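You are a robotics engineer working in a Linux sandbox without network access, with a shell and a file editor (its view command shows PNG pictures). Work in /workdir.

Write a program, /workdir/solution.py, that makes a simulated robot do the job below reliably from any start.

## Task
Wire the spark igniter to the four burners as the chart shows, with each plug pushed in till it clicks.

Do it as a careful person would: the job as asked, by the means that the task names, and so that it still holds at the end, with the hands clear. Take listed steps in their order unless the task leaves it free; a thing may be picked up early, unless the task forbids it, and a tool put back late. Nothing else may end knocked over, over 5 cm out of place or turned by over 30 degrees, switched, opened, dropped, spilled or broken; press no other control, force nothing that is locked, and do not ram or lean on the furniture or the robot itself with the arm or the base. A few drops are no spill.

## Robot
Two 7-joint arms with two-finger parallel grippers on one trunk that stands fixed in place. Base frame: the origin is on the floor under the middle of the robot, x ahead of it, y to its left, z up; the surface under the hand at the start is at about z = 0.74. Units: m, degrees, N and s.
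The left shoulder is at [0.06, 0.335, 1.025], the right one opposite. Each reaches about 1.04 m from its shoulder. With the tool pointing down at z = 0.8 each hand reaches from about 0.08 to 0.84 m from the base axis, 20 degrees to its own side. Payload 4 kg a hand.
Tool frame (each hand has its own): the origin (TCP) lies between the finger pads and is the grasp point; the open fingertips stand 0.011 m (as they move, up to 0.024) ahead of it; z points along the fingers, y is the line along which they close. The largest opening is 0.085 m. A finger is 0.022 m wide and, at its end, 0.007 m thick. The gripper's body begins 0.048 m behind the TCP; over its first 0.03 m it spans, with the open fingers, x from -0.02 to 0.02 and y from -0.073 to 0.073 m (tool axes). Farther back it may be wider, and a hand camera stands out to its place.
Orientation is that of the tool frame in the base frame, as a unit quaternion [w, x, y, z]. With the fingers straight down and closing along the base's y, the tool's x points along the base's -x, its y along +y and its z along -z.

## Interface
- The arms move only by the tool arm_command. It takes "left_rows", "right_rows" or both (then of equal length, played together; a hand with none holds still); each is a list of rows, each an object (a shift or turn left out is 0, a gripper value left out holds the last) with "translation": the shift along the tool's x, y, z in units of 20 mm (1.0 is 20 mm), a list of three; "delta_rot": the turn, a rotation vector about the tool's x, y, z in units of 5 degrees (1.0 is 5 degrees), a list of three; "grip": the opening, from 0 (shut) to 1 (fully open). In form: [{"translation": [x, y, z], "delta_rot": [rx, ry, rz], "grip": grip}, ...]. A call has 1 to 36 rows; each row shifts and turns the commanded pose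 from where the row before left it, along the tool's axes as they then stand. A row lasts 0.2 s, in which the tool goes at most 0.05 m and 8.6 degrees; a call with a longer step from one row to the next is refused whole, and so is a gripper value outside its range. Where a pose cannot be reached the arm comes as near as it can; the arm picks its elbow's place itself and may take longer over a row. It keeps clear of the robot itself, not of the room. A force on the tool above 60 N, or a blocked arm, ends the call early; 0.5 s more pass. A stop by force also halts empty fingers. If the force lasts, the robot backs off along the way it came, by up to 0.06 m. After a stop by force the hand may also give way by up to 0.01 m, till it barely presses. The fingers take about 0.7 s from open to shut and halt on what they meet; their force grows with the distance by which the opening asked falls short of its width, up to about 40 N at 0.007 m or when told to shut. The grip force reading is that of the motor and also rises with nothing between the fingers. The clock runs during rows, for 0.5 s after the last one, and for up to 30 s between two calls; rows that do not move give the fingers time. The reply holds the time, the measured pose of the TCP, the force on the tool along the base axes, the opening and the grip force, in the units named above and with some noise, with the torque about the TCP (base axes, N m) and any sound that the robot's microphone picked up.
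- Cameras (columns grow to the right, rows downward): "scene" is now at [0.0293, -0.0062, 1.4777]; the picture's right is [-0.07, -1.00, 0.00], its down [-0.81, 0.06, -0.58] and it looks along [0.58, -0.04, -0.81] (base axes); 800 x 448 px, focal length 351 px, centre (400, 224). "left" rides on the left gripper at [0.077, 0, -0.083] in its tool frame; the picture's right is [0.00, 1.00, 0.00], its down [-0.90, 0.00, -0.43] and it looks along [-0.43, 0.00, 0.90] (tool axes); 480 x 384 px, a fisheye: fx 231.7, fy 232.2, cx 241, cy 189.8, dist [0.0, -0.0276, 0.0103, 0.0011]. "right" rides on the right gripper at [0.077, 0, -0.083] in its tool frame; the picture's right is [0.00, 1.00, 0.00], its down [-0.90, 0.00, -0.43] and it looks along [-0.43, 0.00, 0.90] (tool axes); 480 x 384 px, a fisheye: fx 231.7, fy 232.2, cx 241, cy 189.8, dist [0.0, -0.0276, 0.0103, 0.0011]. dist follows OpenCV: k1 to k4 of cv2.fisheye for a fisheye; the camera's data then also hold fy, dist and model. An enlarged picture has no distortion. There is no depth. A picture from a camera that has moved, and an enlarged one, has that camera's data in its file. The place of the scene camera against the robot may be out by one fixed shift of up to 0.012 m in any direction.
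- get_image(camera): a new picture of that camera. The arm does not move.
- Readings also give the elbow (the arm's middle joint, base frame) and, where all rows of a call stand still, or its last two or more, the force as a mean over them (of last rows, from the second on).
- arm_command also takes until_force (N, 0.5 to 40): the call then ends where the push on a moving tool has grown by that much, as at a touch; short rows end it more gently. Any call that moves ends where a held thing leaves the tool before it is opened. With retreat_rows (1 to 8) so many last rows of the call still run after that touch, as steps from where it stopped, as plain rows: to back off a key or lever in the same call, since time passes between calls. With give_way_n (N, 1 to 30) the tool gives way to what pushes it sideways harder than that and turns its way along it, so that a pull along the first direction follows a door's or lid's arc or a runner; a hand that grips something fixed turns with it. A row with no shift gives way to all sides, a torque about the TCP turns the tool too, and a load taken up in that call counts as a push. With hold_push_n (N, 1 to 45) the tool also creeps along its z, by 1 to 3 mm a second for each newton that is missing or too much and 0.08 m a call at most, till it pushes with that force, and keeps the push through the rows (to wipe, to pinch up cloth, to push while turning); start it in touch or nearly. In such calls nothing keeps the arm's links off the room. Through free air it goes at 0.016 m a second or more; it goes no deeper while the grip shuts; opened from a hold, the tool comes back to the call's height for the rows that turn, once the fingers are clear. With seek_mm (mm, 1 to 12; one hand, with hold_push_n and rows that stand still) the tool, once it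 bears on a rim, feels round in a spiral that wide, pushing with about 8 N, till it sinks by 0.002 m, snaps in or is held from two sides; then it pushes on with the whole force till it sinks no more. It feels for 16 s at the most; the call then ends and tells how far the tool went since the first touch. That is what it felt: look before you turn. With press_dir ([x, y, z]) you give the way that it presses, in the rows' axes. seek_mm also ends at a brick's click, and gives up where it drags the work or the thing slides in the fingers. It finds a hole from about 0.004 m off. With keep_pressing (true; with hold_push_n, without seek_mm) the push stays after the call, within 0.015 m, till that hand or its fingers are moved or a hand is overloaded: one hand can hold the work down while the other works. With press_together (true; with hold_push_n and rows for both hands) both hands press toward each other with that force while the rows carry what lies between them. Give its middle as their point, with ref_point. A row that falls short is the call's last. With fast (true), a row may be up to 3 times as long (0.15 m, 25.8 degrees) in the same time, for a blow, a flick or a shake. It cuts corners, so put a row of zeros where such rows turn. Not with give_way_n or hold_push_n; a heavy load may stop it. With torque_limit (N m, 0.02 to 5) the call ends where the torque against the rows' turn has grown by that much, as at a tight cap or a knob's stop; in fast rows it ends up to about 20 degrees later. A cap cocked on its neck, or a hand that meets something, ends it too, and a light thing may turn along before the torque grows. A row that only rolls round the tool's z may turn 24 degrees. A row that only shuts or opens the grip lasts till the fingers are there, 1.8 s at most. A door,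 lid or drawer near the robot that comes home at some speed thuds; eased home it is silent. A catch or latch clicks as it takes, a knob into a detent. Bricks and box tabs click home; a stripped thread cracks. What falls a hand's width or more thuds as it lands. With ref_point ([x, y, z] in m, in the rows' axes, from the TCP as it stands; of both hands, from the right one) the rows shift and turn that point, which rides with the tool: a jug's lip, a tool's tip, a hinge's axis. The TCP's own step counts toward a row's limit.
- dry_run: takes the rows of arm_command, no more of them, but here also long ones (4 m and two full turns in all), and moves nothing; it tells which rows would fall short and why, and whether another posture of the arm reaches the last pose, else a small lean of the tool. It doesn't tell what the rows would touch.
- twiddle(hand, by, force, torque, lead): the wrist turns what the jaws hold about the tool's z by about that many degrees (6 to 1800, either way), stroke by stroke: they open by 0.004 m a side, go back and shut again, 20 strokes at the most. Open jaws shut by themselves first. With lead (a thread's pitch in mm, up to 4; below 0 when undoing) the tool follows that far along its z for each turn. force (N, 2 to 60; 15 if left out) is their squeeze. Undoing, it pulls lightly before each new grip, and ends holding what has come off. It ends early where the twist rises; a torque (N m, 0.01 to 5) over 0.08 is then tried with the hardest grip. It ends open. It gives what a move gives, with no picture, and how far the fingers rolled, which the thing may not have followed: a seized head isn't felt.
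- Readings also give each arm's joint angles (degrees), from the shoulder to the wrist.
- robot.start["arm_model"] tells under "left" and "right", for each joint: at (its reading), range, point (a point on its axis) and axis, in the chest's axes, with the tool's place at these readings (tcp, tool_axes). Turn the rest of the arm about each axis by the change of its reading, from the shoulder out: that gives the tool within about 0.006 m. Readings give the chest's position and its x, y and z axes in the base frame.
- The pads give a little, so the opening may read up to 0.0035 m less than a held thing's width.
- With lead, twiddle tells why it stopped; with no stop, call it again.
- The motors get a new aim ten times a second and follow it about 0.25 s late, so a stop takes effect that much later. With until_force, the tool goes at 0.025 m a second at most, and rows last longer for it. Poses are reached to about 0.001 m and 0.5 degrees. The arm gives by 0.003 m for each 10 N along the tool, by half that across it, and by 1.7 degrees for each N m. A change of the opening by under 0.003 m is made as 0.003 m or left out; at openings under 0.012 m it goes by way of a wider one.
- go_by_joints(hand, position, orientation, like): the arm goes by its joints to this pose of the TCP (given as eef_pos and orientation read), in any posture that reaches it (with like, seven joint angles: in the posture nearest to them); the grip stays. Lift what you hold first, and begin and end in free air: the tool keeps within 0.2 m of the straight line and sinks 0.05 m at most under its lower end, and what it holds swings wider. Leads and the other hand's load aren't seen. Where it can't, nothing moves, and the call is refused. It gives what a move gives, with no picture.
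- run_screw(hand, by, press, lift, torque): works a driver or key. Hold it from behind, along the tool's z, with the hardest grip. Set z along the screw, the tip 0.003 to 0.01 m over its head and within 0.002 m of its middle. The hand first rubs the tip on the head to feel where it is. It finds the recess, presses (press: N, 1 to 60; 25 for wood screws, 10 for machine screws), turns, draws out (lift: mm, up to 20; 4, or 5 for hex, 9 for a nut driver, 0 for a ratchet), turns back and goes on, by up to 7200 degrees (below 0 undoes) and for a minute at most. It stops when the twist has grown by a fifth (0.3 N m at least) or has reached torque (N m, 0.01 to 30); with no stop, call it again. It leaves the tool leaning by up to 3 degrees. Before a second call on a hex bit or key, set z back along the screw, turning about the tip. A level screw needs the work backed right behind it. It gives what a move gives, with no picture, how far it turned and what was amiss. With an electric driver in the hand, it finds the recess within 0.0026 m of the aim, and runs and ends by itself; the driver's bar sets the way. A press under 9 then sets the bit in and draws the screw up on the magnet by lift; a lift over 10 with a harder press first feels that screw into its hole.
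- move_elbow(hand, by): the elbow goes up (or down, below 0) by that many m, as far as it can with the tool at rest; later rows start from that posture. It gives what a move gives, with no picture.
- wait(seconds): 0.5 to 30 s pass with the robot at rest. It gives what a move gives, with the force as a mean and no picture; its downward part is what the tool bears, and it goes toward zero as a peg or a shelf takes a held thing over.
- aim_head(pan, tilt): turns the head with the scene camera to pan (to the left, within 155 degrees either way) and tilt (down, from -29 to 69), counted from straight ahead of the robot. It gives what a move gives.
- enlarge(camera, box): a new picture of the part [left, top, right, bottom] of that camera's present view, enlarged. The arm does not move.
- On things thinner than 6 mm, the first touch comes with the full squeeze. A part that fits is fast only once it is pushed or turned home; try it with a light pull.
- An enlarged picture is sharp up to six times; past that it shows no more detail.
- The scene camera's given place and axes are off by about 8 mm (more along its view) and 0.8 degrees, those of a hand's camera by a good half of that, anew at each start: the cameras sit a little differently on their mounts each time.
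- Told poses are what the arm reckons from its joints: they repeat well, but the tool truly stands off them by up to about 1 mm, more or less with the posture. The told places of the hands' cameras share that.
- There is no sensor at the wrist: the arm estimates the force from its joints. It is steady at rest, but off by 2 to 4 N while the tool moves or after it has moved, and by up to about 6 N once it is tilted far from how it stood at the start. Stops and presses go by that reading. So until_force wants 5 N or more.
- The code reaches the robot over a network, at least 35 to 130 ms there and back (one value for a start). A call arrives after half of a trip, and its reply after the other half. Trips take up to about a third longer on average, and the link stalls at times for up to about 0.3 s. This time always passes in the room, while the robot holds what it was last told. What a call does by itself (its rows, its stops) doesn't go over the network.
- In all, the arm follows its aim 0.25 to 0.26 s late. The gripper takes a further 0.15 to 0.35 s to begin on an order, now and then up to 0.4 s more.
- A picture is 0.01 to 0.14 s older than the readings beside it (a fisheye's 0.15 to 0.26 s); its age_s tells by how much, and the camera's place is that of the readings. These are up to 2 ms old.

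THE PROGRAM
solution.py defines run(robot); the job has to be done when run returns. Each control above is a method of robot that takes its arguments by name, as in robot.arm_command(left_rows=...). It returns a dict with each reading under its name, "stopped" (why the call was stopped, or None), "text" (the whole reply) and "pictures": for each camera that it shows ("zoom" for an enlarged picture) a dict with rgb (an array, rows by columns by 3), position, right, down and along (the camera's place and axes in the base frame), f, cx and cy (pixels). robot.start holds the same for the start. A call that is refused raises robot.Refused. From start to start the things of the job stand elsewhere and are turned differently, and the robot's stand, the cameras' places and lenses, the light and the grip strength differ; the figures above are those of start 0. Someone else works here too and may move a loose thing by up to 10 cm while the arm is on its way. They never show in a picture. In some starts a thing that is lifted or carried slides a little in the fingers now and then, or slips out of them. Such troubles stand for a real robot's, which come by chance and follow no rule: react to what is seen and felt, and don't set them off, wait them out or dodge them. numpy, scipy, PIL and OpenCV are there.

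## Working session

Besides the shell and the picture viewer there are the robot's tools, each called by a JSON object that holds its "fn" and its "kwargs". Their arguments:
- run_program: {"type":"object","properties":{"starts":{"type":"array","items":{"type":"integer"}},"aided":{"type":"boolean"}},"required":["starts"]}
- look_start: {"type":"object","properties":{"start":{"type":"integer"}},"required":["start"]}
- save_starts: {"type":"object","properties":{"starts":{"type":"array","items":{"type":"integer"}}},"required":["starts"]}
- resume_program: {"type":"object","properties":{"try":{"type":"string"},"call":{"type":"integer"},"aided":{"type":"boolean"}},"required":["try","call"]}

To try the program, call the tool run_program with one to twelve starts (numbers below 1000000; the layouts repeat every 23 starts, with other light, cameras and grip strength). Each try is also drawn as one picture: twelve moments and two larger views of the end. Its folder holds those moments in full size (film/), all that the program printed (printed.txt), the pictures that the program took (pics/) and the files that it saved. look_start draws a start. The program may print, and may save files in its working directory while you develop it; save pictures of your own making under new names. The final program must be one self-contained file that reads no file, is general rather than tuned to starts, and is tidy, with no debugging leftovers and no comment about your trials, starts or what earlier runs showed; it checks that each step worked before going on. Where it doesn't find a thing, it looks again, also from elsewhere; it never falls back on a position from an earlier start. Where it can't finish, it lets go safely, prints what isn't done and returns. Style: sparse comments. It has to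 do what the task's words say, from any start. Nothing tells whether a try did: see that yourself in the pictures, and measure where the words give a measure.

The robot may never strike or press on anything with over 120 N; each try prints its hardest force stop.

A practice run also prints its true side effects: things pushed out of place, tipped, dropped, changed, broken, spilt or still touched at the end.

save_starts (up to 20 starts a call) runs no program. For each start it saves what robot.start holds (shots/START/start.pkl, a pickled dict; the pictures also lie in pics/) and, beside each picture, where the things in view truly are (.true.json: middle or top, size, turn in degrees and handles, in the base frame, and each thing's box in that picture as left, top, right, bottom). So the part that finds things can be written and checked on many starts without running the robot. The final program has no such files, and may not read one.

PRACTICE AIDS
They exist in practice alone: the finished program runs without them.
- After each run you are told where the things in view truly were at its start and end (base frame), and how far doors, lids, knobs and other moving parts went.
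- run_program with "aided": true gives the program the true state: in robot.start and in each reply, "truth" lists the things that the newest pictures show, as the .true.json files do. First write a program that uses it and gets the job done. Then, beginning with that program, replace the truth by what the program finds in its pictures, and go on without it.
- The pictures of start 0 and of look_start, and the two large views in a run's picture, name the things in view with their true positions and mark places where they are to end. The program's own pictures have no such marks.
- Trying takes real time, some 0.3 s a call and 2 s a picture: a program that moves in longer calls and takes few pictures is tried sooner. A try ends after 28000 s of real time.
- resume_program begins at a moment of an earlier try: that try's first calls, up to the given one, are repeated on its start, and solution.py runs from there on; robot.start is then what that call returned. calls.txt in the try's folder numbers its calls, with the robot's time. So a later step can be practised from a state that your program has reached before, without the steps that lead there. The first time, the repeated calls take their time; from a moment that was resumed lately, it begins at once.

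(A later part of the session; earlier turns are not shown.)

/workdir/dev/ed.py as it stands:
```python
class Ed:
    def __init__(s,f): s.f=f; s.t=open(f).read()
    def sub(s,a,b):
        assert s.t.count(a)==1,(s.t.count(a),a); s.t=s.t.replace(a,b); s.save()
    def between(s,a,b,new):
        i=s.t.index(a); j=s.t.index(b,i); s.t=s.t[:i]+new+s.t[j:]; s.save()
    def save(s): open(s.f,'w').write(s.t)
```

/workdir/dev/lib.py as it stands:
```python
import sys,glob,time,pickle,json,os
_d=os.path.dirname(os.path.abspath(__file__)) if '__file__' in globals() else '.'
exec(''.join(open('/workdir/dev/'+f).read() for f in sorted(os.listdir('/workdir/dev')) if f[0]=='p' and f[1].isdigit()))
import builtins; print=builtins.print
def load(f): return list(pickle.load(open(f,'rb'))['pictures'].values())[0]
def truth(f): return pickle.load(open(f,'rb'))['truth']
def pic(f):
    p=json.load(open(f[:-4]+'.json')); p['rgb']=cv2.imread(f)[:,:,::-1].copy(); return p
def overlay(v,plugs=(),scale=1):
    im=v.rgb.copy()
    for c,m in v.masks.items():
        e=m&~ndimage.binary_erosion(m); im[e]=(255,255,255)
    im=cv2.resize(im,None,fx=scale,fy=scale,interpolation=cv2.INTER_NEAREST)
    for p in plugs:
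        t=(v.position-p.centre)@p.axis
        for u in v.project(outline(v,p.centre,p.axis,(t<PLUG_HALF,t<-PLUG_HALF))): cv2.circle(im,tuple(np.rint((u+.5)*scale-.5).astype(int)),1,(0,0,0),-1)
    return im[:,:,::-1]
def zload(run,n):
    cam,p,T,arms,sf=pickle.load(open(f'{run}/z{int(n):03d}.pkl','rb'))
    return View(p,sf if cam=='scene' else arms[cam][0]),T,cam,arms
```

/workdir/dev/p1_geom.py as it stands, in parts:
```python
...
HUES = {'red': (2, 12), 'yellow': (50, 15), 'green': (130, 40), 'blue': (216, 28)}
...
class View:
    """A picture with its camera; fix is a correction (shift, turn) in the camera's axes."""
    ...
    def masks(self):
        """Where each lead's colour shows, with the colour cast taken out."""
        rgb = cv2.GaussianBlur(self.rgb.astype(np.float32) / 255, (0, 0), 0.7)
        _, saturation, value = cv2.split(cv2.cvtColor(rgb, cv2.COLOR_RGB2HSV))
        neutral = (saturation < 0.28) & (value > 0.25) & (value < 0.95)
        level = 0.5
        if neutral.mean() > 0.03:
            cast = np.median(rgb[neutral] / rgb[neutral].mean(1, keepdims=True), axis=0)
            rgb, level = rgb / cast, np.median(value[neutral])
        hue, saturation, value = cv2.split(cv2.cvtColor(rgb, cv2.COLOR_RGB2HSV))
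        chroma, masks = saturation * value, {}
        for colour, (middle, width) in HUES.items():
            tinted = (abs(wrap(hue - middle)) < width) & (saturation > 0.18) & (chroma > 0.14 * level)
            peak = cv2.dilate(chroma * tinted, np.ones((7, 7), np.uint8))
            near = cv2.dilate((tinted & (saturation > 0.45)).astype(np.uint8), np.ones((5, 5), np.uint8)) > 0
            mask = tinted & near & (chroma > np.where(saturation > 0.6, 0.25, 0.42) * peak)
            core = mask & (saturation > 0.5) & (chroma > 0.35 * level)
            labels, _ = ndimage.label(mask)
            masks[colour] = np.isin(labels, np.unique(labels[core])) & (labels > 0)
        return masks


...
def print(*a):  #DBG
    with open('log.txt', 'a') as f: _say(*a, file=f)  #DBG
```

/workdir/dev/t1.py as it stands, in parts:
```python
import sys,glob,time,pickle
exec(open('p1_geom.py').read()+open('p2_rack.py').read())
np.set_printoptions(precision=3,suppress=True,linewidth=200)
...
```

View /workdir/runs/018_start91084/film.png

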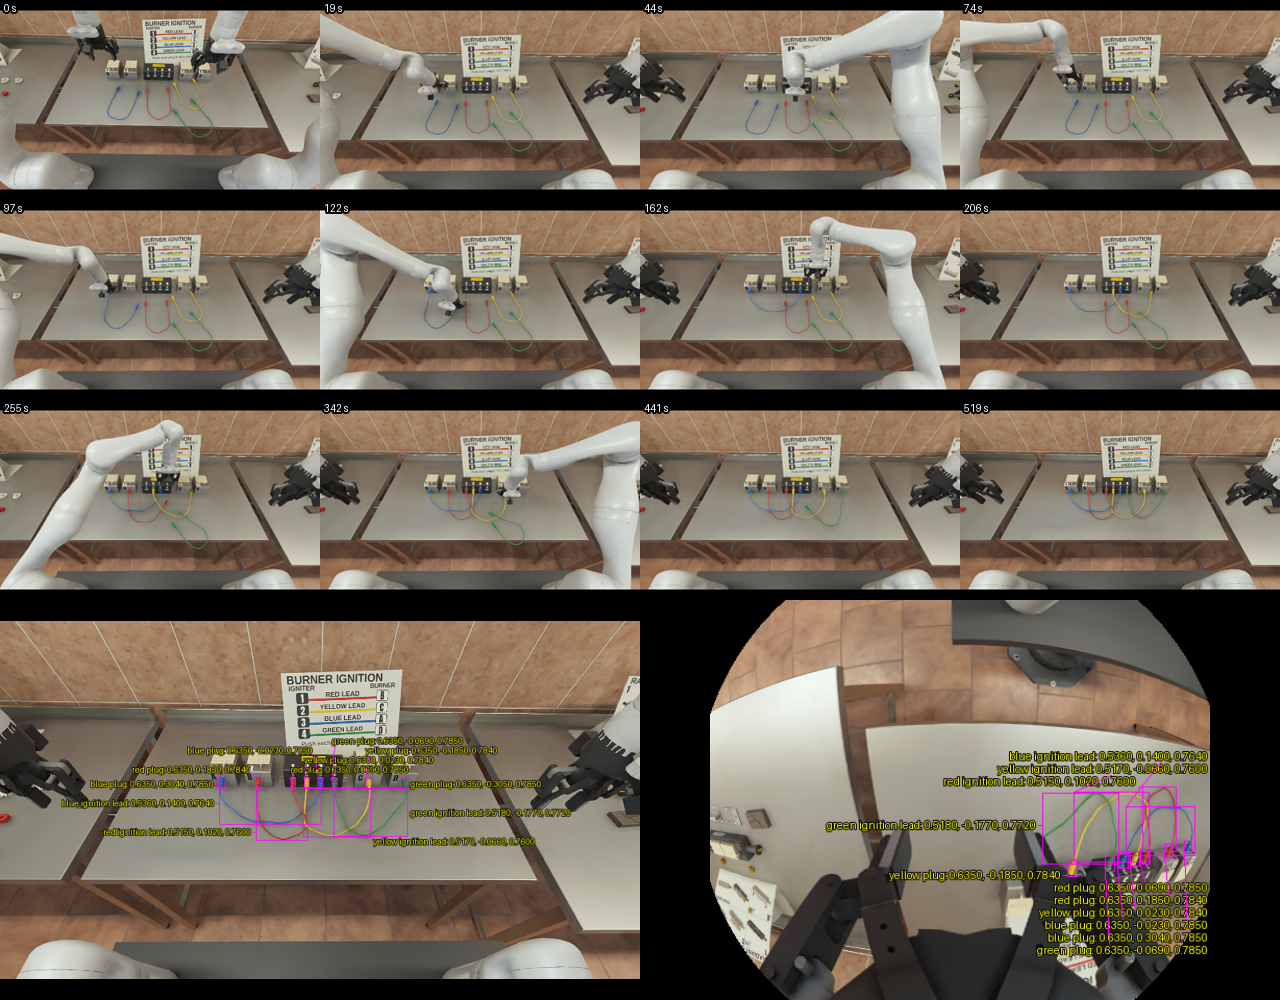

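```bash
cd /workdir; python3 - <<'E'
import cv2,glob,numpy as np
f=sorted(glob.glob('runs/018_start91084/pics/*zoom.png'))[-8:]
ims=[cv2.resize(cv2.imread(x),(300,300)) for x in f]
cv2.imwrite('v/a.png',np.vstack([np.hstack(ims[:4]),np.hstack(ims[4:])]))
E
```

```text
(no output)
```

View /workdir/v/a.png

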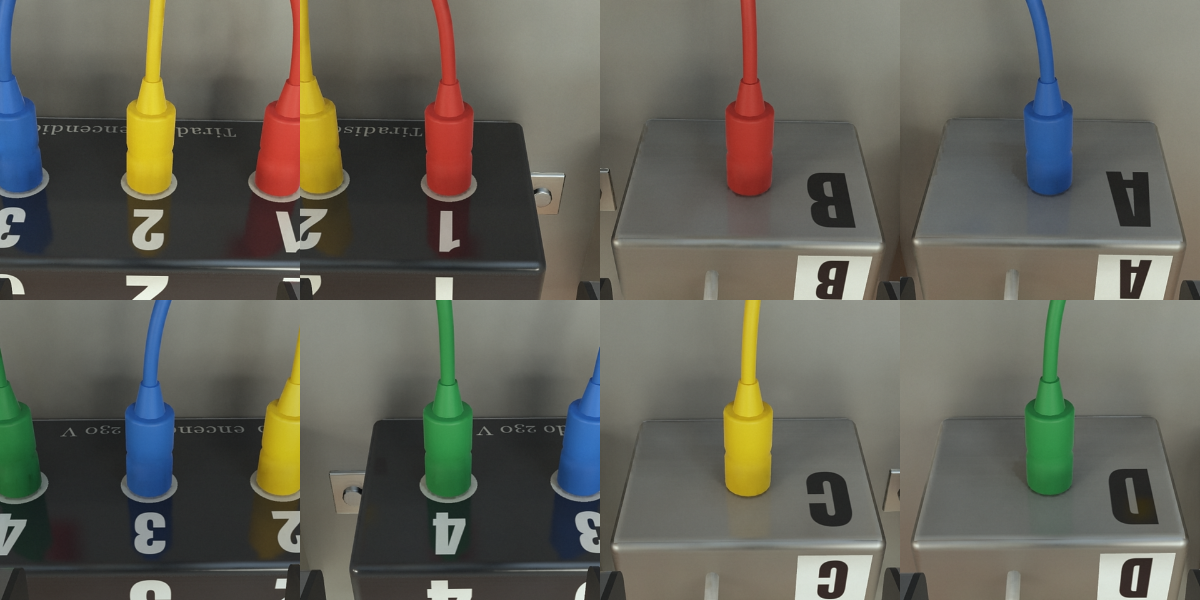

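{"fn": "run_program", "kwargs": {"starts": [230012,276013,322014,368015,414016,460017,506018,552019,598020,644021,690022]}}

```text
start 230012: the program ran to its end; ended at 431 s after 327 calls; force stops 0; side effects: none; picture: runs/019_start230012/film.png
truly, at the start (base frame, m): red ignition lead middle [0.48, -0.122, 0.744]; red plug middle [0.624, -0.119, 0.748], turned -62.0 degrees; red plug middle [0.557, 0.002, 0.748], turned -57.0 degrees; yellow ignition lead middle [0.502, -0.1, 0.744]; yellow plug middle [0.647, -0.07, 0.748], turned -107.0 degrees; yellow plug middle [0.599, -0.211, 0.748], turned -110.0 degrees; blue ignition lead middle [0.532, 0.294, 0.743]; blue plug middle [0.642, 0.198, 0.748], turned -102.0 degrees; blue plug middle [0.672, 0.335, 0.748], turned -102.0 degrees; green ignition lead middle [0.524, -0.171, 0.746]; green plug middle [0.679, -0.175, 0.748], turned -128.0 degrees; green plug middle [0.592, -0.286, 0.748], turned -128.0 degrees
truly, at the end (base frame, m): red ignition lead middle [0.563, 0.058, 0.759]; red plug middle [0.685, 0.019, 0.785], turned -89.0 degrees; red plug middle [0.685, 0.135, 0.785], turned -90.0 degrees; yellow ignition lead middle [0.569, -0.11, 0.759]; yellow plug middle [0.685, -0.027, 0.784], turned -90.0 degrees; yellow plug middle [0.685, -0.235, 0.784], turned -91.0 degrees; blue ignition lead middle [0.585, 0.091, 0.768]; blue plug middle [0.685, -0.073, 0.785], turned -90.0 degrees; blue plug middle [0.685, 0.255, 0.785], turned -89.0 degrees; green ignition lead middle [0.569, -0.25, 0.763]; green plug middle [0.685, -0.119, 0.785], turned -90.0 degrees; green plug middle [0.685, -0.355, 0.785], turned -90.0 degrees
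all four leads are in

start 276013: the program ran to its end; ended at 495 s after 351 calls; force stops 0; side effects: none; picture: runs/019_start276013/film.png
truly, at the start (base frame, m): red ignition lead middle [0.382, 0.066, 0.743]; red plug middle [0.471, -0.048, 0.748], turned -113.0 degrees; red plug middle [0.527, 0.08, 0.748], turned -113.0 degrees; yellow ignition lead middle [0.47, -0.097, 0.743]; yellow plug middle [0.579, -0.012, 0.748], turned -76.0 degrees; yellow plug middle [0.613, -0.148, 0.748], turned -76.0 degrees; blue ignition lead middle [0.375, 0.253, 0.743]; blue plug middle [0.453, 0.13, 0.748], turned -119.0 degrees; blue plug middle [0.521, 0.253, 0.748], turned -119.0 degrees; green ignition lead middle [0.537, -0.406, 0.743]; green plug middle [0.624, -0.29, 0.748], turned -66.0 degrees; green plug middle [0.682, -0.418, 0.748], turned -66.0 degrees
truly, at the end (base frame, m): red ignition lead middle [0.51, 0.125, 0.76]; red plug middle [0.635, 0.069, 0.784], turned -90.0 degrees; red plug middle [0.635, 0.185, 0.784], turned -90.0 degrees; yellow ignition lead middle [0.515, -0.071, 0.758]; yellow plug middle [0.634, 0.023, 0.784], turned -90.0 degrees; yellow plug middle [0.634, -0.185, 0.784], turned -90.0 degrees; blue ignition lead middle [0.536, 0.141, 0.763]; blue plug middle [0.635, -0.023, 0.785], turned -90.0 degrees; blue plug middle [0.635, 0.305, 0.785], turned -89.0 degrees; green ignition lead middle [0.518, -0.188, 0.761]; green plug middle [0.635, -0.069, 0.785], turned -90.0 degrees; green plug middle [0.635, -0.305, 0.785], turned -90.0 degrees
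moving the green plug to a free place
moving the blue plug to a free place
all four leads are in

start 322014: the program ran to its end; ended at 609 s after 497 calls; force stops 0; side effects: none; picture: runs/019_start322014/film.png
truly, at the start (base frame, m): red ignition lead middle [0.37, 0.071, 0.743]; red plug middle [0.488, -0.014, 0.748], turned -97.0 degrees; red plug middle [0.505, 0.125, 0.748], turned -97.0 degrees; yellow ignition lead middle [0.381, -0.08, 0.743]; yellow plug middle [0.525, -0.058, 0.748], turned -110.0 degrees; yellow plug middle [0.477, -0.19, 0.748], turned -110.0 degrees; blue ignition lead middle [0.431, 0.277, 0.743]; blue plug middle [0.565, 0.219, 0.748], turned -84.0 degrees; blue plug middle [0.551, 0.359, 0.748], turned -84.0 degrees; green ignition lead middle [0.403, -0.34, 0.743]; green plug middle [0.54, -0.292, 0.748], turned -99.0 degrees; green plug middle [0.517, -0.43, 0.748], turned -99.0 degrees; wiring chart middle [0.857, -0.107, 0.873], turned -92.0 degrees
truly, at the end (base frame, m): red ignition lead middle [0.46, 0.075, 0.759]; red plug middle [0.585, 0.019, 0.785], turned -89.0 degrees; red plug middle [0.585, 0.135, 0.785], turned -90.0 degrees; yellow ignition lead middle [0.464, -0.129, 0.758]; yellow plug middle [0.584, -0.027, 0.784], turned -90.0 degrees; yellow plug middle [0.584, -0.235, 0.784], turned -90.0 degrees; blue ignition lead middle [0.485, 0.091, 0.768]; blue plug middle [0.585, -0.073, 0.785], turned -91.0 degrees; blue plug middle [0.585, 0.255, 0.785], turned -90.0 degrees; green ignition lead middle [0.467, -0.239, 0.761]; green plug middle [0.585, -0.119, 0.785], turned -90.0 degrees; green plug middle [0.584, -0.355, 0.784], turned -91.0 degrees
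trying again: the plug does not sit well in the fingers
a yellow plug is not home
trying again: the yellow plug did not click
a yellow plug is not home
all four leads are in

start 368015: the program ran to its end; ended at 498 s after 344 calls; force stops 0; side effects: none; picture: runs/019_start368015/film.png
truly, at the start (base frame, m): red ignition lead middle [0.496, 0.004, 0.744]; red plug middle [0.64, 0.015, 0.748], turned -61.0 degrees; red plug middle [0.56, 0.14, 0.749], turned -44.0 degrees; yellow ignition lead middle [0.53, 0.018, 0.746]; yellow plug middle [0.648, 0.109, 0.748], turned -84.0 degrees; yellow plug middle [0.662, -0.038, 0.748], turned -78.0 degrees; blue ignition lead middle [0.519, 0.355, 0.743]; blue plug middle [0.599, 0.233, 0.748], turned -118.0 degrees; blue plug middle [0.664, 0.357, 0.748], turned -118.0 degrees; green ignition lead middle [0.481, -0.234, 0.743]; green plug middle [0.598, -0.148, 0.748], turned -83.0 degrees; green plug middle [0.616, -0.287, 0.748], turned -83.0 degrees
truly, at the end (base frame, m): red ignition lead middle [0.56, 0.226, 0.76]; red plug middle [0.684, 0.169, 0.784], turned -90.0 degrees; red plug middle [0.684, 0.285, 0.785], turned -90.0 degrees; yellow ignition lead middle [0.565, 0.02, 0.759]; yellow plug middle [0.685, 0.123, 0.785], turned -90.0 degrees; yellow plug middle [0.684, -0.085, 0.784], turned -91.0 degrees; blue ignition lead middle [0.587, 0.24, 0.764]; blue plug middle [0.685, 0.077, 0.785], turned -91.0 degrees; blue plug middle [0.685, 0.405, 0.785], turned -90.0 degrees; green ignition lead middle [0.568, -0.088, 0.761]; green plug middle [0.685, 0.031, 0.785], turned -90.0 degrees; green plug middle [0.685, -0.205, 0.785], turned -90.0 degrees
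moving the blue plug to a free place
all four leads are in

start 414016: the program ran to its end; ended at 473 s after 338 calls; force stops 0; side effects: none; picture: runs/019_start414016/film.png
truly, at the start (base frame, m): red ignition lead middle [0.378, 0.094, 0.744]; red plug middle [0.499, 0.009, 0.748], turned -101.0 degrees; red plug middle [0.511, 0.148, 0.748], turned -96.0 degrees; yellow ignition lead middle [0.43, 0.067, 0.743]; yellow plug middle [0.573, 0.064, 0.748], turned -118.0 degrees; yellow plug middle [0.507, -0.059, 0.748], turned -119.0 degrees; blue ignition lead middle [0.447, 0.354, 0.743]; blue plug middle [0.54, 0.242, 0.748], turned -111.0 degrees; blue plug middle [0.591, 0.372, 0.748], turned -111.0 degrees; green ignition lead middle [0.318, -0.134, 0.739]; green plug middle [0.424, -0.034, 0.748], turned -75.0 degrees; green plug middle [0.459, -0.168, 0.748], turned -75.0 degrees
truly, at the end (base frame, m): red ignition lead middle [0.51, 0.181, 0.76]; red plug middle [0.635, 0.119, 0.785], turned -90.0 degrees; red plug middle [0.635, 0.235, 0.784], turned -90.0 degrees; yellow ignition lead middle [0.515, -0.028, 0.759]; yellow plug middle [0.635, 0.073, 0.785], turned -90.0 degrees; yellow plug middle [0.635, -0.135, 0.784], turned -90.0 degrees; blue ignition lead middle [0.536, 0.191, 0.767]; blue plug middle [0.635, 0.027, 0.785], turned -90.0 degrees; blue plug middle [0.635, 0.355, 0.785], turned -90.0 degrees; green ignition lead middle [0.518, -0.138, 0.761]; green plug middle [0.635, -0.019, 0.785], turned -90.0 degrees; green plug middle [0.635, -0.255, 0.785], turned -90.0 degrees
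moving the red plug to a free place
all four leads are in

start 460017: the program ran to its end; ended at 430 s after 321 calls; force stops 0; side effects: none; picture: runs/019_start460017/film.png
truly, at the start (base frame, m): red ignition lead middle [0.406, -0.002, 0.743]; red plug middle [0.475, -0.129, 0.748], turned -123.0 degrees; red plug middle [0.553, -0.012, 0.748], turned -122.0 degrees; yellow ignition lead middle [0.321, -0.105, 0.744]; yellow plug middle [0.458, -0.053, 0.748], turned -93.0 degrees; yellow plug middle [0.438, -0.188, 0.748], turned -99.0 degrees; blue ignition lead middle [0.373, 0.296, 0.743]; blue plug middle [0.493, 0.213, 0.748], turned -96.0 degrees; blue plug middle [0.507, 0.353, 0.748], turned -96.0 degrees; green ignition lead middle [0.406, -0.393, 0.743]; green plug middle [0.524, -0.308, 0.748], turned -83.0 degrees; green plug middle [0.54, -0.447, 0.748], turned -83.0 degrees; wiring chart middle [0.844, 0.013, 0.873], turned -92.0 degrees
truly, at the end (base frame, m): red ignition lead middle [0.463, 0.057, 0.76]; red plug middle [0.585, 0.019, 0.785], turned -89.0 degrees; red plug middle [0.585, 0.135, 0.784], turned -90.0 degrees; yellow ignition lead middle [0.469, -0.11, 0.76]; yellow plug middle [0.585, -0.027, 0.785], turned -90.0 degrees; yellow plug middle [0.585, -0.235, 0.784], turned -91.0 degrees; blue ignition lead middle [0.485, 0.09, 0.769]; blue plug middle [0.585, -0.073, 0.785], turned -90.0 degrees; blue plug middle [0.585, 0.255, 0.785], turned -90.0 degrees; green ignition lead middle [0.468, -0.237, 0.76]; green plug middle [0.585, -0.119, 0.785], turned -90.0 degrees; green plug middle [0.585, -0.355, 0.785], turned -90.0 degrees
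all four leads are in

start 506018: the program ran to its end; ended at 473 s after 339 calls; force stops 0; side effects: none; picture: runs/019_start506018/film.png
truly, at the start (base frame, m): red ignition lead middle [0.423, 0.005, 0.744]; red plug middle [0.54, -0.084, 0.748], turned -99.0 degrees; red plug middle [0.558, 0.057, 0.748], turned -101.0 degrees; yellow ignition lead middle [0.426, -0.017, 0.743]; yellow plug middle [0.573, -0.019, 0.748], turned -119.0 degrees; yellow plug middle [0.502, -0.14, 0.748], turned -119.0 degrees; blue ignition lead middle [0.483, 0.216, 0.743]; blue plug middle [0.622, 0.175, 0.748], turned -78.0 degrees; blue plug middle [0.592, 0.311, 0.748], turned -78.0 degrees; green ignition lead middle [0.395, -0.225, 0.743]; green plug middle [0.54, -0.22, 0.748], turned -117.0 degrees; green plug middle [0.477, -0.345, 0.748], turned -117.0 degrees
truly, at the end (base frame, m): red ignition lead middle [0.51, 0.025, 0.759]; red plug middle [0.635, -0.031, 0.785], turned -90.0 degrees; red plug middle [0.635, 0.085, 0.785], turned -90.0 degrees; yellow ignition lead middle [0.514, -0.183, 0.76]; yellow plug middle [0.635, -0.077, 0.784], turned -90.0 degrees; yellow plug middle [0.635, -0.285, 0.785], turned -91.0 degrees; blue ignition lead middle [0.535, 0.041, 0.768]; blue plug middle [0.635, -0.123, 0.785], turned -91.0 degrees; blue plug middle [0.635, 0.205, 0.785], turned -90.0 degrees; green ignition lead middle [0.518, -0.288, 0.76]; green plug middle [0.635, -0.169, 0.785], turned -90.0 degrees; green plug middle [0.635, -0.405, 0.785], turned -90.0 degrees
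moving the red plug to a free place
all four leads are in

start 552019: the program ran to its end; ended at 439 s after 337 calls; force stops 0; side effects: none; picture: runs/019_start552019/film.png
truly, at the start (base frame, m): red ignition lead middle [0.42, -0.054, 0.743]; red plug middle [0.572, -0.074, 0.748], turned -70.0 degrees; red plug middle [0.505, 0.053, 0.748], turned -78.0 degrees; yellow ignition lead middle [0.433, -0.066, 0.744]; yellow plug middle [0.563, 0.005, 0.748], turned -92.0 degrees; yellow plug middle [0.556, -0.137, 0.748], turned -84.0 degrees; blue ignition lead middle [0.431, 0.264, 0.743]; blue plug middle [0.575, 0.286, 0.748], turned -53.0 degrees; blue plug middle [0.49, 0.397, 0.748], turned -53.0 degrees; green ignition lead middle [0.355, -0.315, 0.743]; green plug middle [0.483, -0.245, 0.748], turned -90.0 degrees; green plug middle [0.483, -0.385, 0.748], turned -90.0 degrees; wiring chart middle [0.85, 0.066, 0.873], turned -90.0 degrees
truly, at the end (base frame, m): red ignition lead middle [0.462, 0.11, 0.76]; red plug middle [0.585, 0.069, 0.784], turned -90.0 degrees; red plug middle [0.585, 0.185, 0.785], turned -90.0 degrees; yellow ignition lead middle [0.47, -0.058, 0.759]; yellow plug middle [0.585, 0.023, 0.784], turned -90.0 degrees; yellow plug middle [0.584, -0.185, 0.784], turned -91.0 degrees; blue ignition lead middle [0.485, 0.141, 0.769]; blue plug middle [0.585, -0.023, 0.785], turned -90.0 degrees; blue plug middle [0.585, 0.305, 0.785], turned -90.0 degrees; green ignition lead middle [0.468, -0.188, 0.76]; green plug middle [0.585, -0.069, 0.784], turned -90.0 degrees; green plug middle [0.585, -0.305, 0.785], turned -90.0 degrees
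moving the blue plug to a free place
all four leads are in

start 598020: the program ran to its end; ended at 478 s after 329 calls; force stops 0; side effects: none; picture: runs/019_start598020/film.png
truly, at the start (base frame, m): red ignition lead middle [0.432, -0.158, 0.743]; red plug middle [0.569, -0.205, 0.748], turned -80.0 degrees; red plug middle [0.545, -0.067, 0.748], turned -80.0 degrees; yellow ignition lead middle [0.371, -0.071, 0.744]; yellow plug middle [0.495, 0.003, 0.748], turned -88.0 degrees; yellow plug middle [0.501, -0.136, 0.748], turned -89.0 degrees; blue ignition lead middle [0.444, 0.286, 0.743]; blue plug middle [0.497, 0.151, 0.748], turned -130.0 degrees; blue plug middle [0.587, 0.258, 0.748], turned -130.0 degrees; green ignition lead middle [0.461, -0.389, 0.743]; green plug middle [0.571, -0.294, 0.748], turned -78.0 degrees; green plug middle [0.601, -0.43, 0.748], turned -78.0 degrees
truly, at the end (base frame, m): red ignition lead middle [0.536, -0.034, 0.765]; red plug middle [0.635, -0.031, 0.785], turned -89.0 degrees; red plug middle [0.635, 0.084, 0.785], turned -89.0 degrees; yellow ignition lead middle [0.533, -0.138, 0.762]; yellow plug middle [0.635, -0.077, 0.785], turned -91.0 degrees; yellow plug middle [0.635, -0.285, 0.785], turned -91.0 degrees; blue ignition lead middle [0.536, 0.041, 0.764]; blue plug middle [0.635, -0.123, 0.785], turned -90.0 degrees; blue plug middle [0.635, 0.205, 0.785], turned -89.0 degrees; green ignition lead middle [0.518, -0.288, 0.76]; green plug middle [0.635, -0.169, 0.785], turned -90.0 degrees; green plug middle [0.635, -0.405, 0.785], turned -90.0 degrees
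all four leads are in

start 644021: the program ran to its end; ended at 453 s after 335 calls; force stops 0; side effects: none; picture: runs/019_start644021/film.png
truly, at the start (base frame, m): red ignition lead middle [0.415, 0.073, 0.744]; red plug middle [0.503, -0.033, 0.748], turned -110.0 degrees; red plug middle [0.56, 0.078, 0.748], turned -114.0 degrees; yellow ignition lead middle [0.394, -0.215, 0.744]; yellow plug middle [0.473, -0.093, 0.748], turned -57.0 degrees; yellow plug middle [0.54, -0.216, 0.748], turned -66.0 degrees; blue ignition lead middle [0.434, 0.085, 0.743]; blue plug middle [0.576, 0.035, 0.748], turned -81.0 degrees; blue plug middle [0.544, 0.174, 0.748], turned -85.0 degrees; green ignition lead middle [0.457, -0.299, 0.743]; green plug middle [0.602, -0.318, 0.748], turned -127.0 degrees; green plug middle [0.518, -0.43, 0.748], turned -126.0 degrees
truly, at the end (base frame, m): red ignition lead middle [0.51, 0.074, 0.759]; red plug middle [0.635, 0.019, 0.785], turned -90.0 degrees; red plug middle [0.635, 0.135, 0.784], turned -90.0 degrees; yellow ignition lead middle [0.514, -0.133, 0.759]; yellow plug middle [0.634, -0.027, 0.784], turned -90.0 degrees; yellow plug middle [0.634, -0.235, 0.784], turned -91.0 degrees; blue ignition lead middle [0.536, 0.091, 0.763]; blue plug middle [0.635, -0.073, 0.785], turned -90.0 degrees; blue plug middle [0.635, 0.255, 0.785], turned -90.0 degrees; green ignition lead middle [0.517, -0.236, 0.761]; green plug middle [0.634, -0.119, 0.784], turned -89.0 degrees; green plug middle [0.635, -0.355, 0.785], turned -90.0 degrees
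moving the blue plug to a free place
all four leads are in

start 690022: the program ran to its end; ended at 471 s after 348 calls; force stops 0; side effects: none; picture: runs/019_start690022/film.png
truly, at the start (base frame, m): red ignition lead middle [0.478, -0.073, 0.744]; red plug middle [0.621, -0.086, 0.748], turned -67.0 degrees; red plug middle [0.567, 0.043, 0.748], turned -64.0 degrees; yellow ignition lead middle [0.436, -0.079, 0.743]; yellow plug middle [0.562, -0.011, 0.748], turned -91.0 degrees; yellow plug middle [0.563, -0.153, 0.748], turned -89.0 degrees; blue ignition lead middle [0.469, 0.261, 0.743]; blue plug middle [0.539, 0.134, 0.748], turned -122.0 degrees; blue plug middle [0.614, 0.252, 0.748], turned -122.0 degrees; green ignition lead middle [0.503, -0.295, 0.743]; green plug middle [0.605, -0.192, 0.748], turned -73.0 degrees; green plug middle [0.645, -0.326, 0.748], turned -73.0 degrees
truly, at the end (base frame, m): red ignition lead middle [0.559, 0.131, 0.76]; red plug middle [0.685, 0.069, 0.784], turned -90.0 degrees; red plug middle [0.685, 0.185, 0.784], turned -90.0 degrees; yellow ignition lead middle [0.565, -0.081, 0.758]; yellow plug middle [0.685, 0.023, 0.784], turned -90.0 degrees; yellow plug middle [0.684, -0.185, 0.784], turned -91.0 degrees; blue ignition lead middle [0.585, 0.144, 0.766]; blue plug middle [0.684, -0.022, 0.785], turned -92.0 degrees; blue plug middle [0.685, 0.304, 0.785], turned -89.0 degrees; green ignition lead middle [0.567, -0.188, 0.761]; green plug middle [0.685, -0.069, 0.784], turned -89.0 degrees; green plug middle [0.685, -0.305, 0.785], turned -90.0 degrees
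moving the red plug to a free place
moving the red plug to a free place
all four leads are in
```

```bash
cd /workdir; R=runs/019_start322014; grep -n enlarge $R/calls.txt | awk -F: '{printf "%s | ", $2}' | sed 's/ s enlarge//g' ; echo; ls $R/pics/*zoom.png | wc -l; python3 - <<'E'
import cv2,glob,numpy as np,json
f=sorted(glob.glob('runs/019_start322014/pics/*zoom.png'))
ims=[]
for k,x in enumerate(f):
    i=cv2.resize(cv2.imread(x),(130,130)); cv2.putText(i,x.split('/')[-1][:3],(2,14),0,0.5,(255,0,255),2); ims.append(i)
ims=ims[15:]
while len(ims)%10: ims.append(np.zeros_like(ims[0]))
cv2.imwrite('v/a.png',np.vstack([np.hstack(ims[i:i+10]) for i in range(0,len(ims),10)]))
E
```

```text
5 7.8 | 6 8.5 | 7 8.8 | 10 13.9 | 13 17.3 | 16 20.4 | 19 24.0 | 22 26.5 | 25 30.2 | 29 39.8 | 32 43.2 | 35 47.1 | 38 50.6 | 41 53.3 | 44 57.5 | 46 61.5 | 49 66.3 | 53 69.3 | 61 82.9 | 75 95.3 | 77 99.0 | 80 104.4 | 84 107.4 | 92 121.2 | 108 134.9 | 110 139.4 | 113 145.2 | 117 148.6 | 125 161.8 | 135 170.7 | 156 187.9 | 176 205.1 | 186 222.4 | 188 226.7 | 191 232.7 | 195 235.6 | 203 248.2 | 212 256.6 | 233 275.1 | 250 290.3 | 260 299.2 | 270 308.2 | 280 325.2 | 282 329.6 | 285 334.2 | 289 337.2 | 297 352.1 | 311 364.5 | 313 367.6 | 316 372.0 | 320 375.1 | 328 392.8 | 341 404.3 | 343 408.0 | 346 413.3 | 350 416.2 | 358 428.3 | 373 441.9 | 375 446.0 | 378 450.9 | 382 454.2 | 390 469.6 | 404 481.9 | 406 485.2 | 409 489.8 | 413 492.8 | 421 517.5 | 438 532.0 | 440 536.7 | 443 541.0 | 447 545.4 | 455 559.1 | 470 572.1 | 474 580.9 | 477 583.5 | 480 586.5 | 483 589.5 | 487 597.5 | 490 600.1 | 493 603.1 | 496 606.3 | 
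81
```

View /workdir/v/a.png

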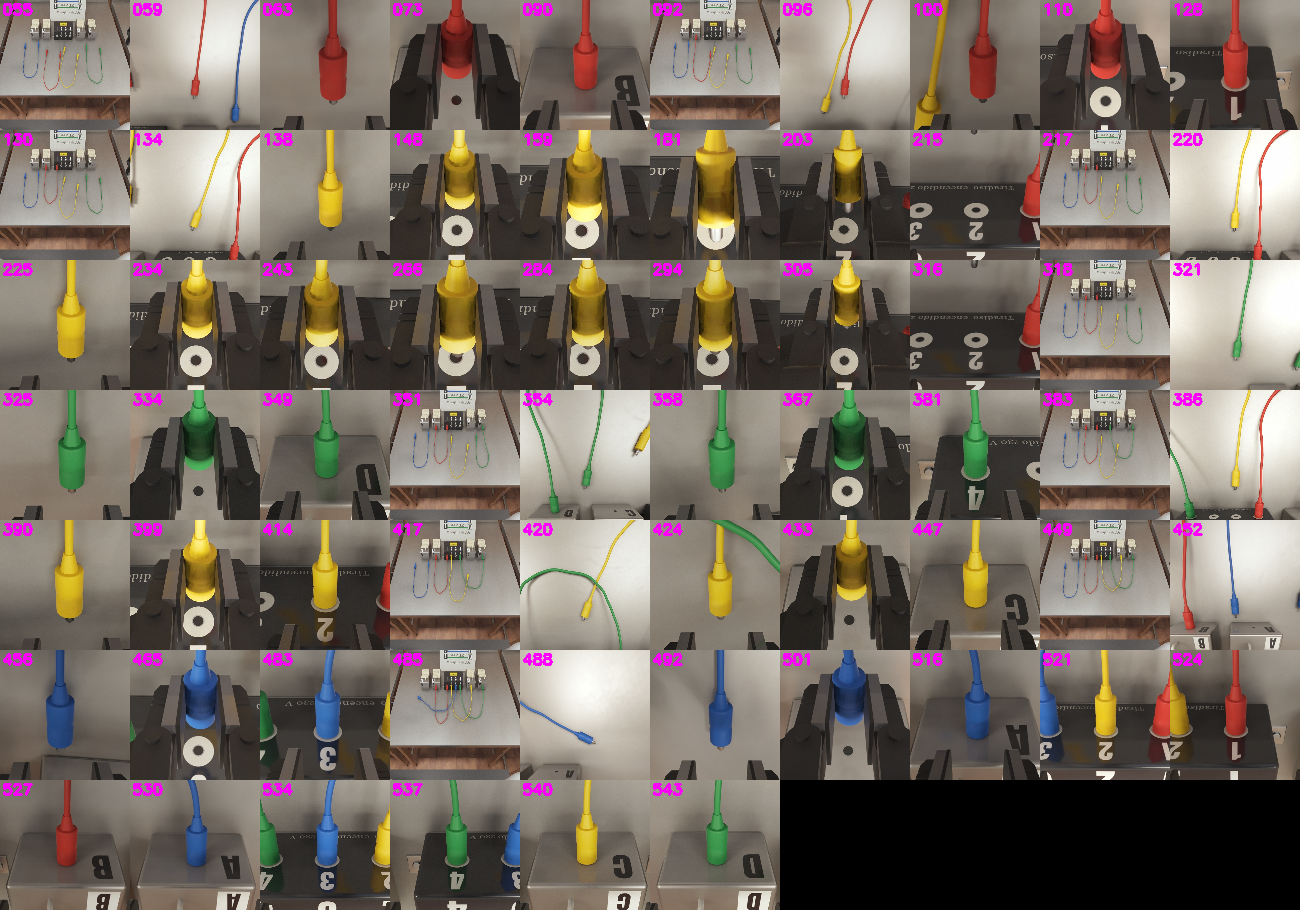

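```bash
cd /workdir; cat > dev/t14.py <<'E'
exec(open('/workdir/dev/lib.py').read())
R='runs/019_start322014/pics/'
ims=[]
for n in (148,159,234,243,399,433):
    v=View(pic(R+'%03d_zoom.png'%n)); ims.append(cv2.resize(overlay(v),(400,400)))
    if n in (148,):
        hsv=cv2.cvtColor(v.rgb.astype(np.float32)/255,cv2.COLOR_RGB2HSV); h,w=hsv.shape[:2]
        for y in range(int(h*.45),int(h*.72),4): print(y,v.rgb[y,int(w*.53)],hsv[y,int(w*.53)].round(2),v.masks['yellow'][y,int(w*.53)])
cv2.imwrite('v/a.png',np.vstack([np.hstack(ims[:3]),np.hstack(ims[3:])]))
E
python3 dev/t14.py
```

```text
216 [160 123  36] [42.1   0.77  0.63] True
220 [162 126  34] [43.12  0.79  0.64] True
224 [167 131  39] [43.12  0.77  0.65] True
228 [167 129  34] [42.86  0.8   0.65] True
232 [164 129  39] [43.2   0.76  0.64] True
236 [164 126  34] [42.46  0.79  0.64] True
240 [171 136  35] [44.56  0.8   0.67] True
244 [170 133  36] [43.43  0.79  0.67] True
248 [172 135  34] [43.91  0.8   0.67] True
252 [211 178  40] [48.42  0.81  0.83] True
256 [231 205  60] [50.88  0.74  0.91] True
260 [234 212  82] [51.32  0.65  0.92] True
264 [242 221 102] [51.    0.58  0.95] True
268 [240 223 112] [52.03  0.53  0.94] True
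272 [242 224 121] [51.07  0.5   0.95] False
276 [245 229 132] [51.5   0.46  0.96] False
280 [245 233 139] [53.21  0.43  0.96] False
284 [252 237 148] [51.35  0.41  0.99] False
288 [244 232 144] [52.8   0.41  0.96] False
292 [253 237 162] [49.45  0.36  0.99] False
296 [88 72 67] [14.29  0.24  0.35] False
300 [78 68 63] [20.    0.19  0.31] False
304 [76 69 64] [25.    0.16  0.3 ] False
308 [73 68 63] [30.    0.14  0.29] False
312 [76 70 67] [20.    0.12  0.3 ] False
316 [207 200 186] [40.    0.1   0.81] False
320 [208 202 185] [44.35  0.11  0.82] False
324 [208 204 185] [49.57  0.11  0.82] False
328 [207 201 182] [45.6   0.12  0.81] False
332 [213 207 190] [44.35  0.11  0.84] False
336 [213 206 189] [42.5   0.11  0.84] False
340 [214 207 193] [40.    0.1   0.84] False
344 [213 208 191] [46.36  0.1   0.84] False
```

View /workdir/v/a.png

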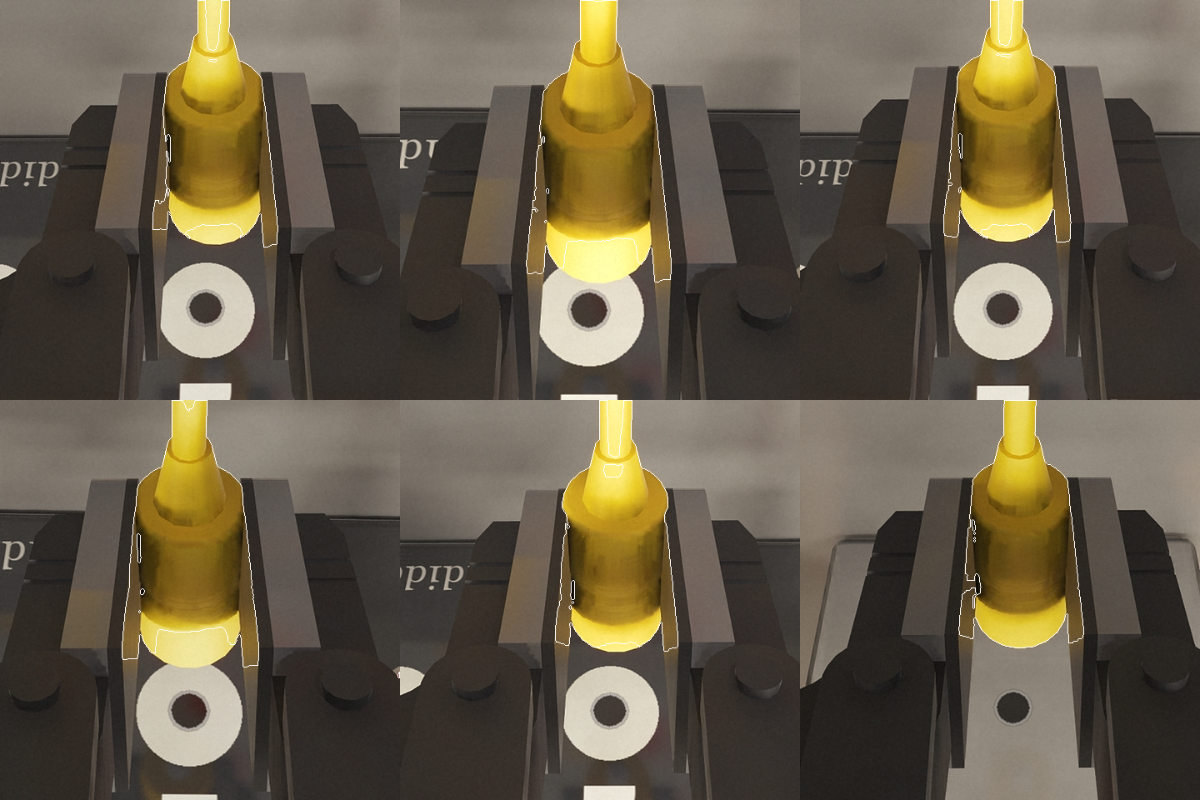

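```bash
cd /workdir/dev; cp p1_geom.py p1.bak; python3 - <<'E'
from ed import Ed
e=Ed('p1_geom.py')
e.sub("""        level = 0.5
""","""        glare = (saturation > 0.2) & (value > 0.85)
        level = 0.5
""")
e.sub("""            near = cv2.dilate((tinted & (saturation > 0.45)).astype(np.uint8), np.ones((5, 5), np.uint8)) > 0
""","""            near = cv2.dilate((tinted & (glare | (saturation > 0.45))).astype(np.uint8), np.ones((5, 5), np.uint8)) > 0
""")
E
cat > t15.py <<'E'
exec(open('/workdir/dev/lib.py').read())
import multiprocessing as mp
cv2.setNumThreads(1)
old={}; exec(open('/workdir/dev/p1.bak').read(),old)
files=sorted(glob.glob('/workdir/runs/01[6-9]_*/pics/*zoom.png'))
def one(f):
    p=pic(f); a=View(p).masks; b=old['View'](p).masks
    return [(a[c]&~b[c]).sum() for c in HUES]
with mp.Pool(2) as P: R=np.array(P.map(one,files,chunksize=20))
print(len(files),(R>50).sum(0),(R>500).sum(0),R.max(0))
pickle.dump((files,R),open('/tmp/md.pkl','wb'))
order=np.argsort(-R.max(1)); seen={}; ims=[]
for i in order:
    key=(files[i].split('/')[3],R[i].argmax())
    seen[key]=seen.get(key,0)+1
    if seen[key]>2: continue
    c=list(HUES)[R[i].argmax()]; p=pic(files[i]); v=View(p); im=v.rgb.copy()
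    d=v.masks[c]&~old['View'](p).masks[c]; im[d]=(255,0,255)
    im=cv2.resize(im[:,:,::-1],(240,240)); cv2.putText(im,key[0][4:]+' '+files[i].split('/')[-1][:3]+c[0],(2,232),0,0.5,(255,255,0),1); ims.append(im)
    if len(ims)==20: break
cv2.imwrite('/workdir/v/b.png',np.vstack([np.hstack(ims[i:i+5]) for i in range(0,20,5)]))
E
cd ..; python3 dev/t14.py >/dev/null; time python3 dev/t15.py
```

```text
2792 [  4 198   1   0] [ 0 66  0  0] [  87 4452   76    6]
real	1m49.174s
user	3m29.248s
sys	0m2.984s
```

View /workdir/v/a.png

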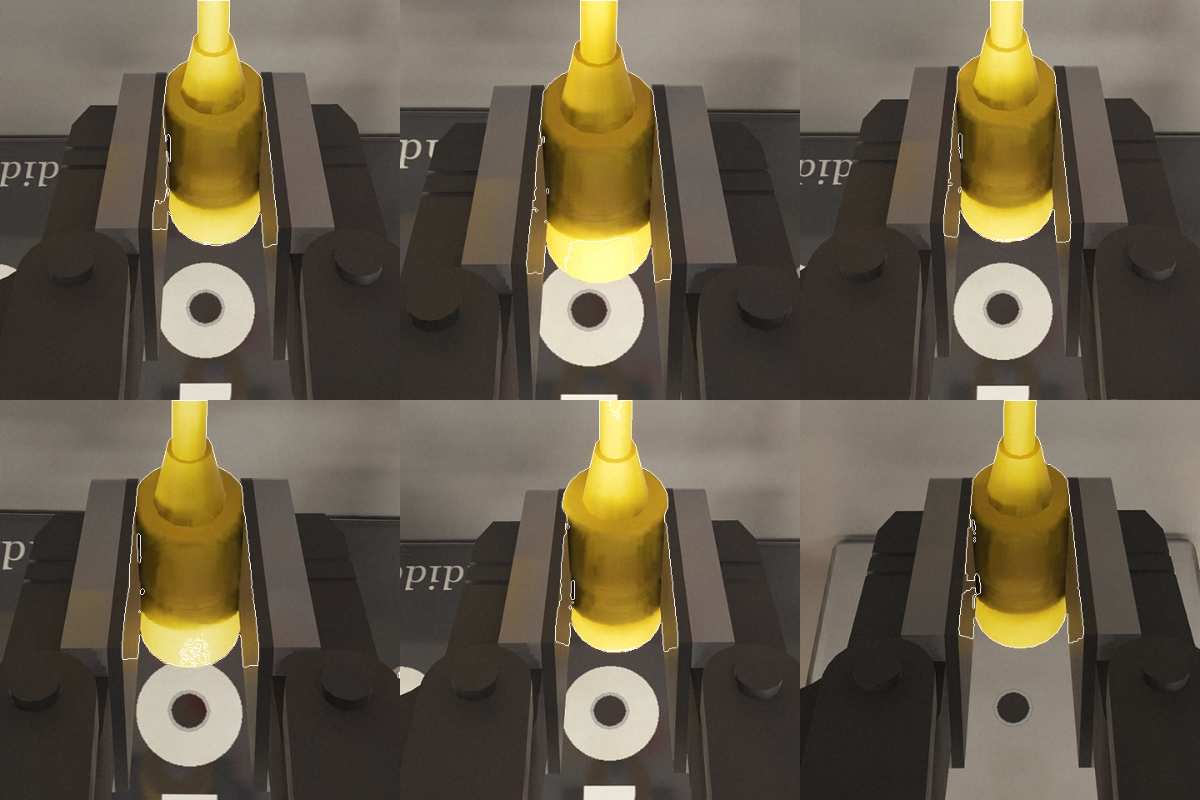

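View /workdir/v/b.png

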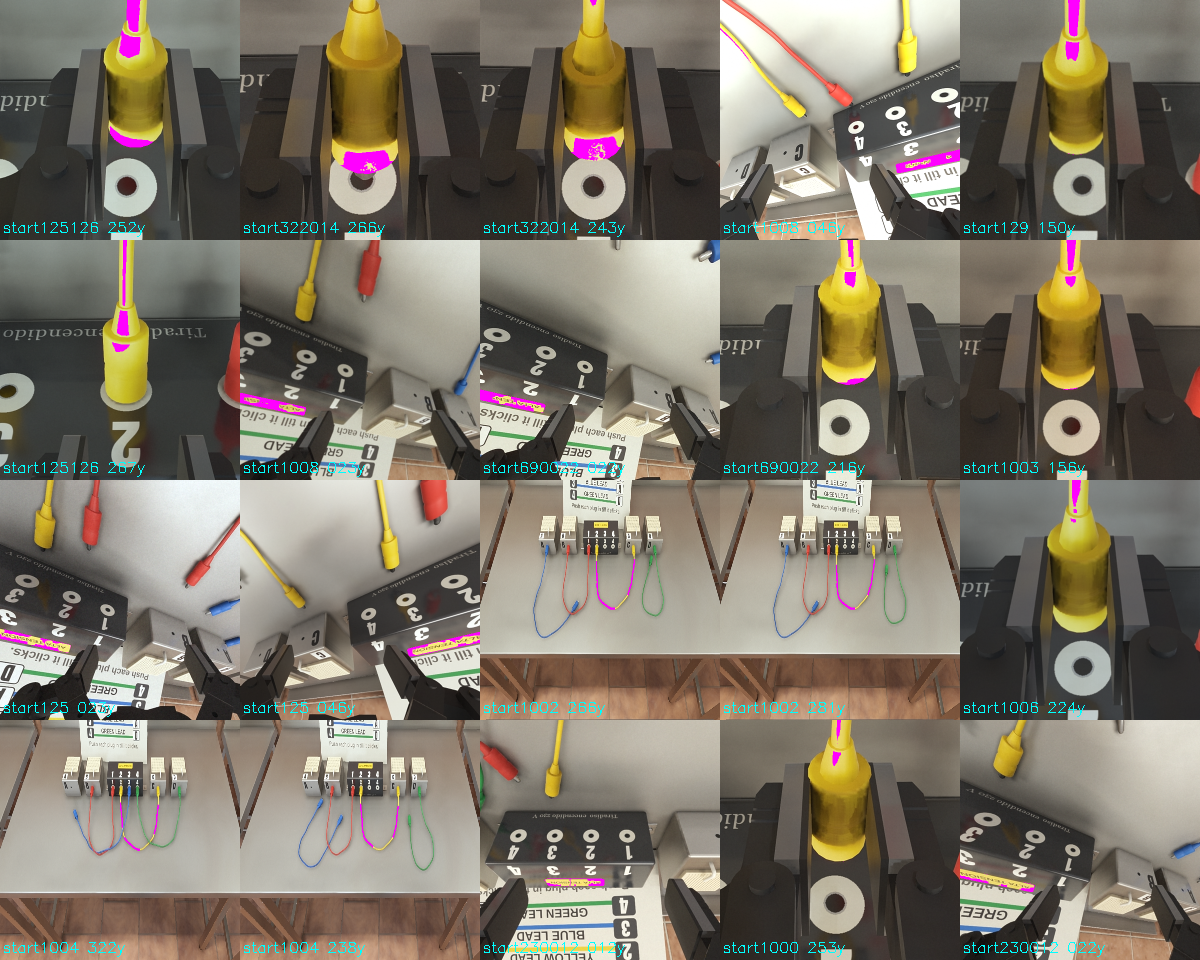

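```bash
cd /workdir; cat > dev/t16.py <<'E'
exec(open('/workdir/dev/lib.py').read())
v=View(pic('runs/019_start322014/pics/159_zoom.png'))
rgb=cv2.GaussianBlur(v.rgb.astype(np.float32)/255,(0,0),0.7); raw=cv2.cvtColor(rgb,cv2.COLOR_RGB2HSV)
n=(raw[...,1]<0.28)&(raw[...,2]>0.25)&(raw[...,2]<0.95); cast=np.median(rgb[n]/rgb[n].mean(1,keepdims=True),axis=0); cor=cv2.cvtColor(rgb/cast,cv2.COLOR_RGB2HSV)
h,w=raw.shape[:2]; print(cast)
for y in range(int(h*.56),int(h*.74),8): x=int(w*.5); print(y,v.rgb[y,x],raw[y,x].round(2),cor[y,x].round(2),v.masks['yellow'][y,x])
E
python3 dev/t16.py; cd dev; python3 - <<'E'
from ed import Ed
e=Ed('p1_geom.py')
e.sub("        _, saturation, value = cv2.split(","        raw_hue, saturation, value = cv2.split(")
e.sub("""        chroma, masks = saturation * value, {}
""","""        hue, chroma, masks = np.where(glare, raw_hue, hue), saturation * value, {}
""")
e.sub("""            near = cv2.dilate((tinted & (glare | (saturation > 0.45))).astype(np.uint8), np.ones((5, 5), np.uint8)) > 0
""","""            strong = tinted & (glare | (saturation > 0.45))
            near = cv2.dilate(strong.astype(np.uint8), np.ones((5, 5), np.uint8)) > 0
""")
E
cd ..; python3 dev/t14.py >/dev/null; python3 dev/t15.py
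```

```text
[1.0724 1.005  0.9221]
268 [192 149  45] [42.9   0.77  0.74] [46.33  0.73  0.69] True
276 [207 167  41] [45.4   0.8   0.81] [49.02  0.76  0.76] True
284 [245 215  60] [50.49  0.75  0.96] [54.94  0.71  0.89] True
292 [252 248 149] [57.72  0.41  0.99] [68.41  0.34  0.97] False
300 [255 255 164] [59.48  0.36  1.  ] [72.03  0.3   0.99] False
308 [255 255 169] [60.32  0.34  1.  ] [73.87  0.28  0.99] False
316 [255 254 169] [59.49  0.34  1.  ] [73.09  0.28  0.99] False
324 [254 254 171] [60.22  0.33  1.  ] [74.34  0.27  0.99] False
332 [254 253 167] [59.41  0.34  1.  ] [73.02  0.28  0.99] False
340 [235 226 192] [48.13  0.19  0.93] [80.28  0.08  0.89] False
348 [231 222 205] [39.7   0.11  0.91] [188.13   0.03   0.87] False
2792 [  3 200   1   0] [ 0 68  0  0] [  87 3975   76    6]
```

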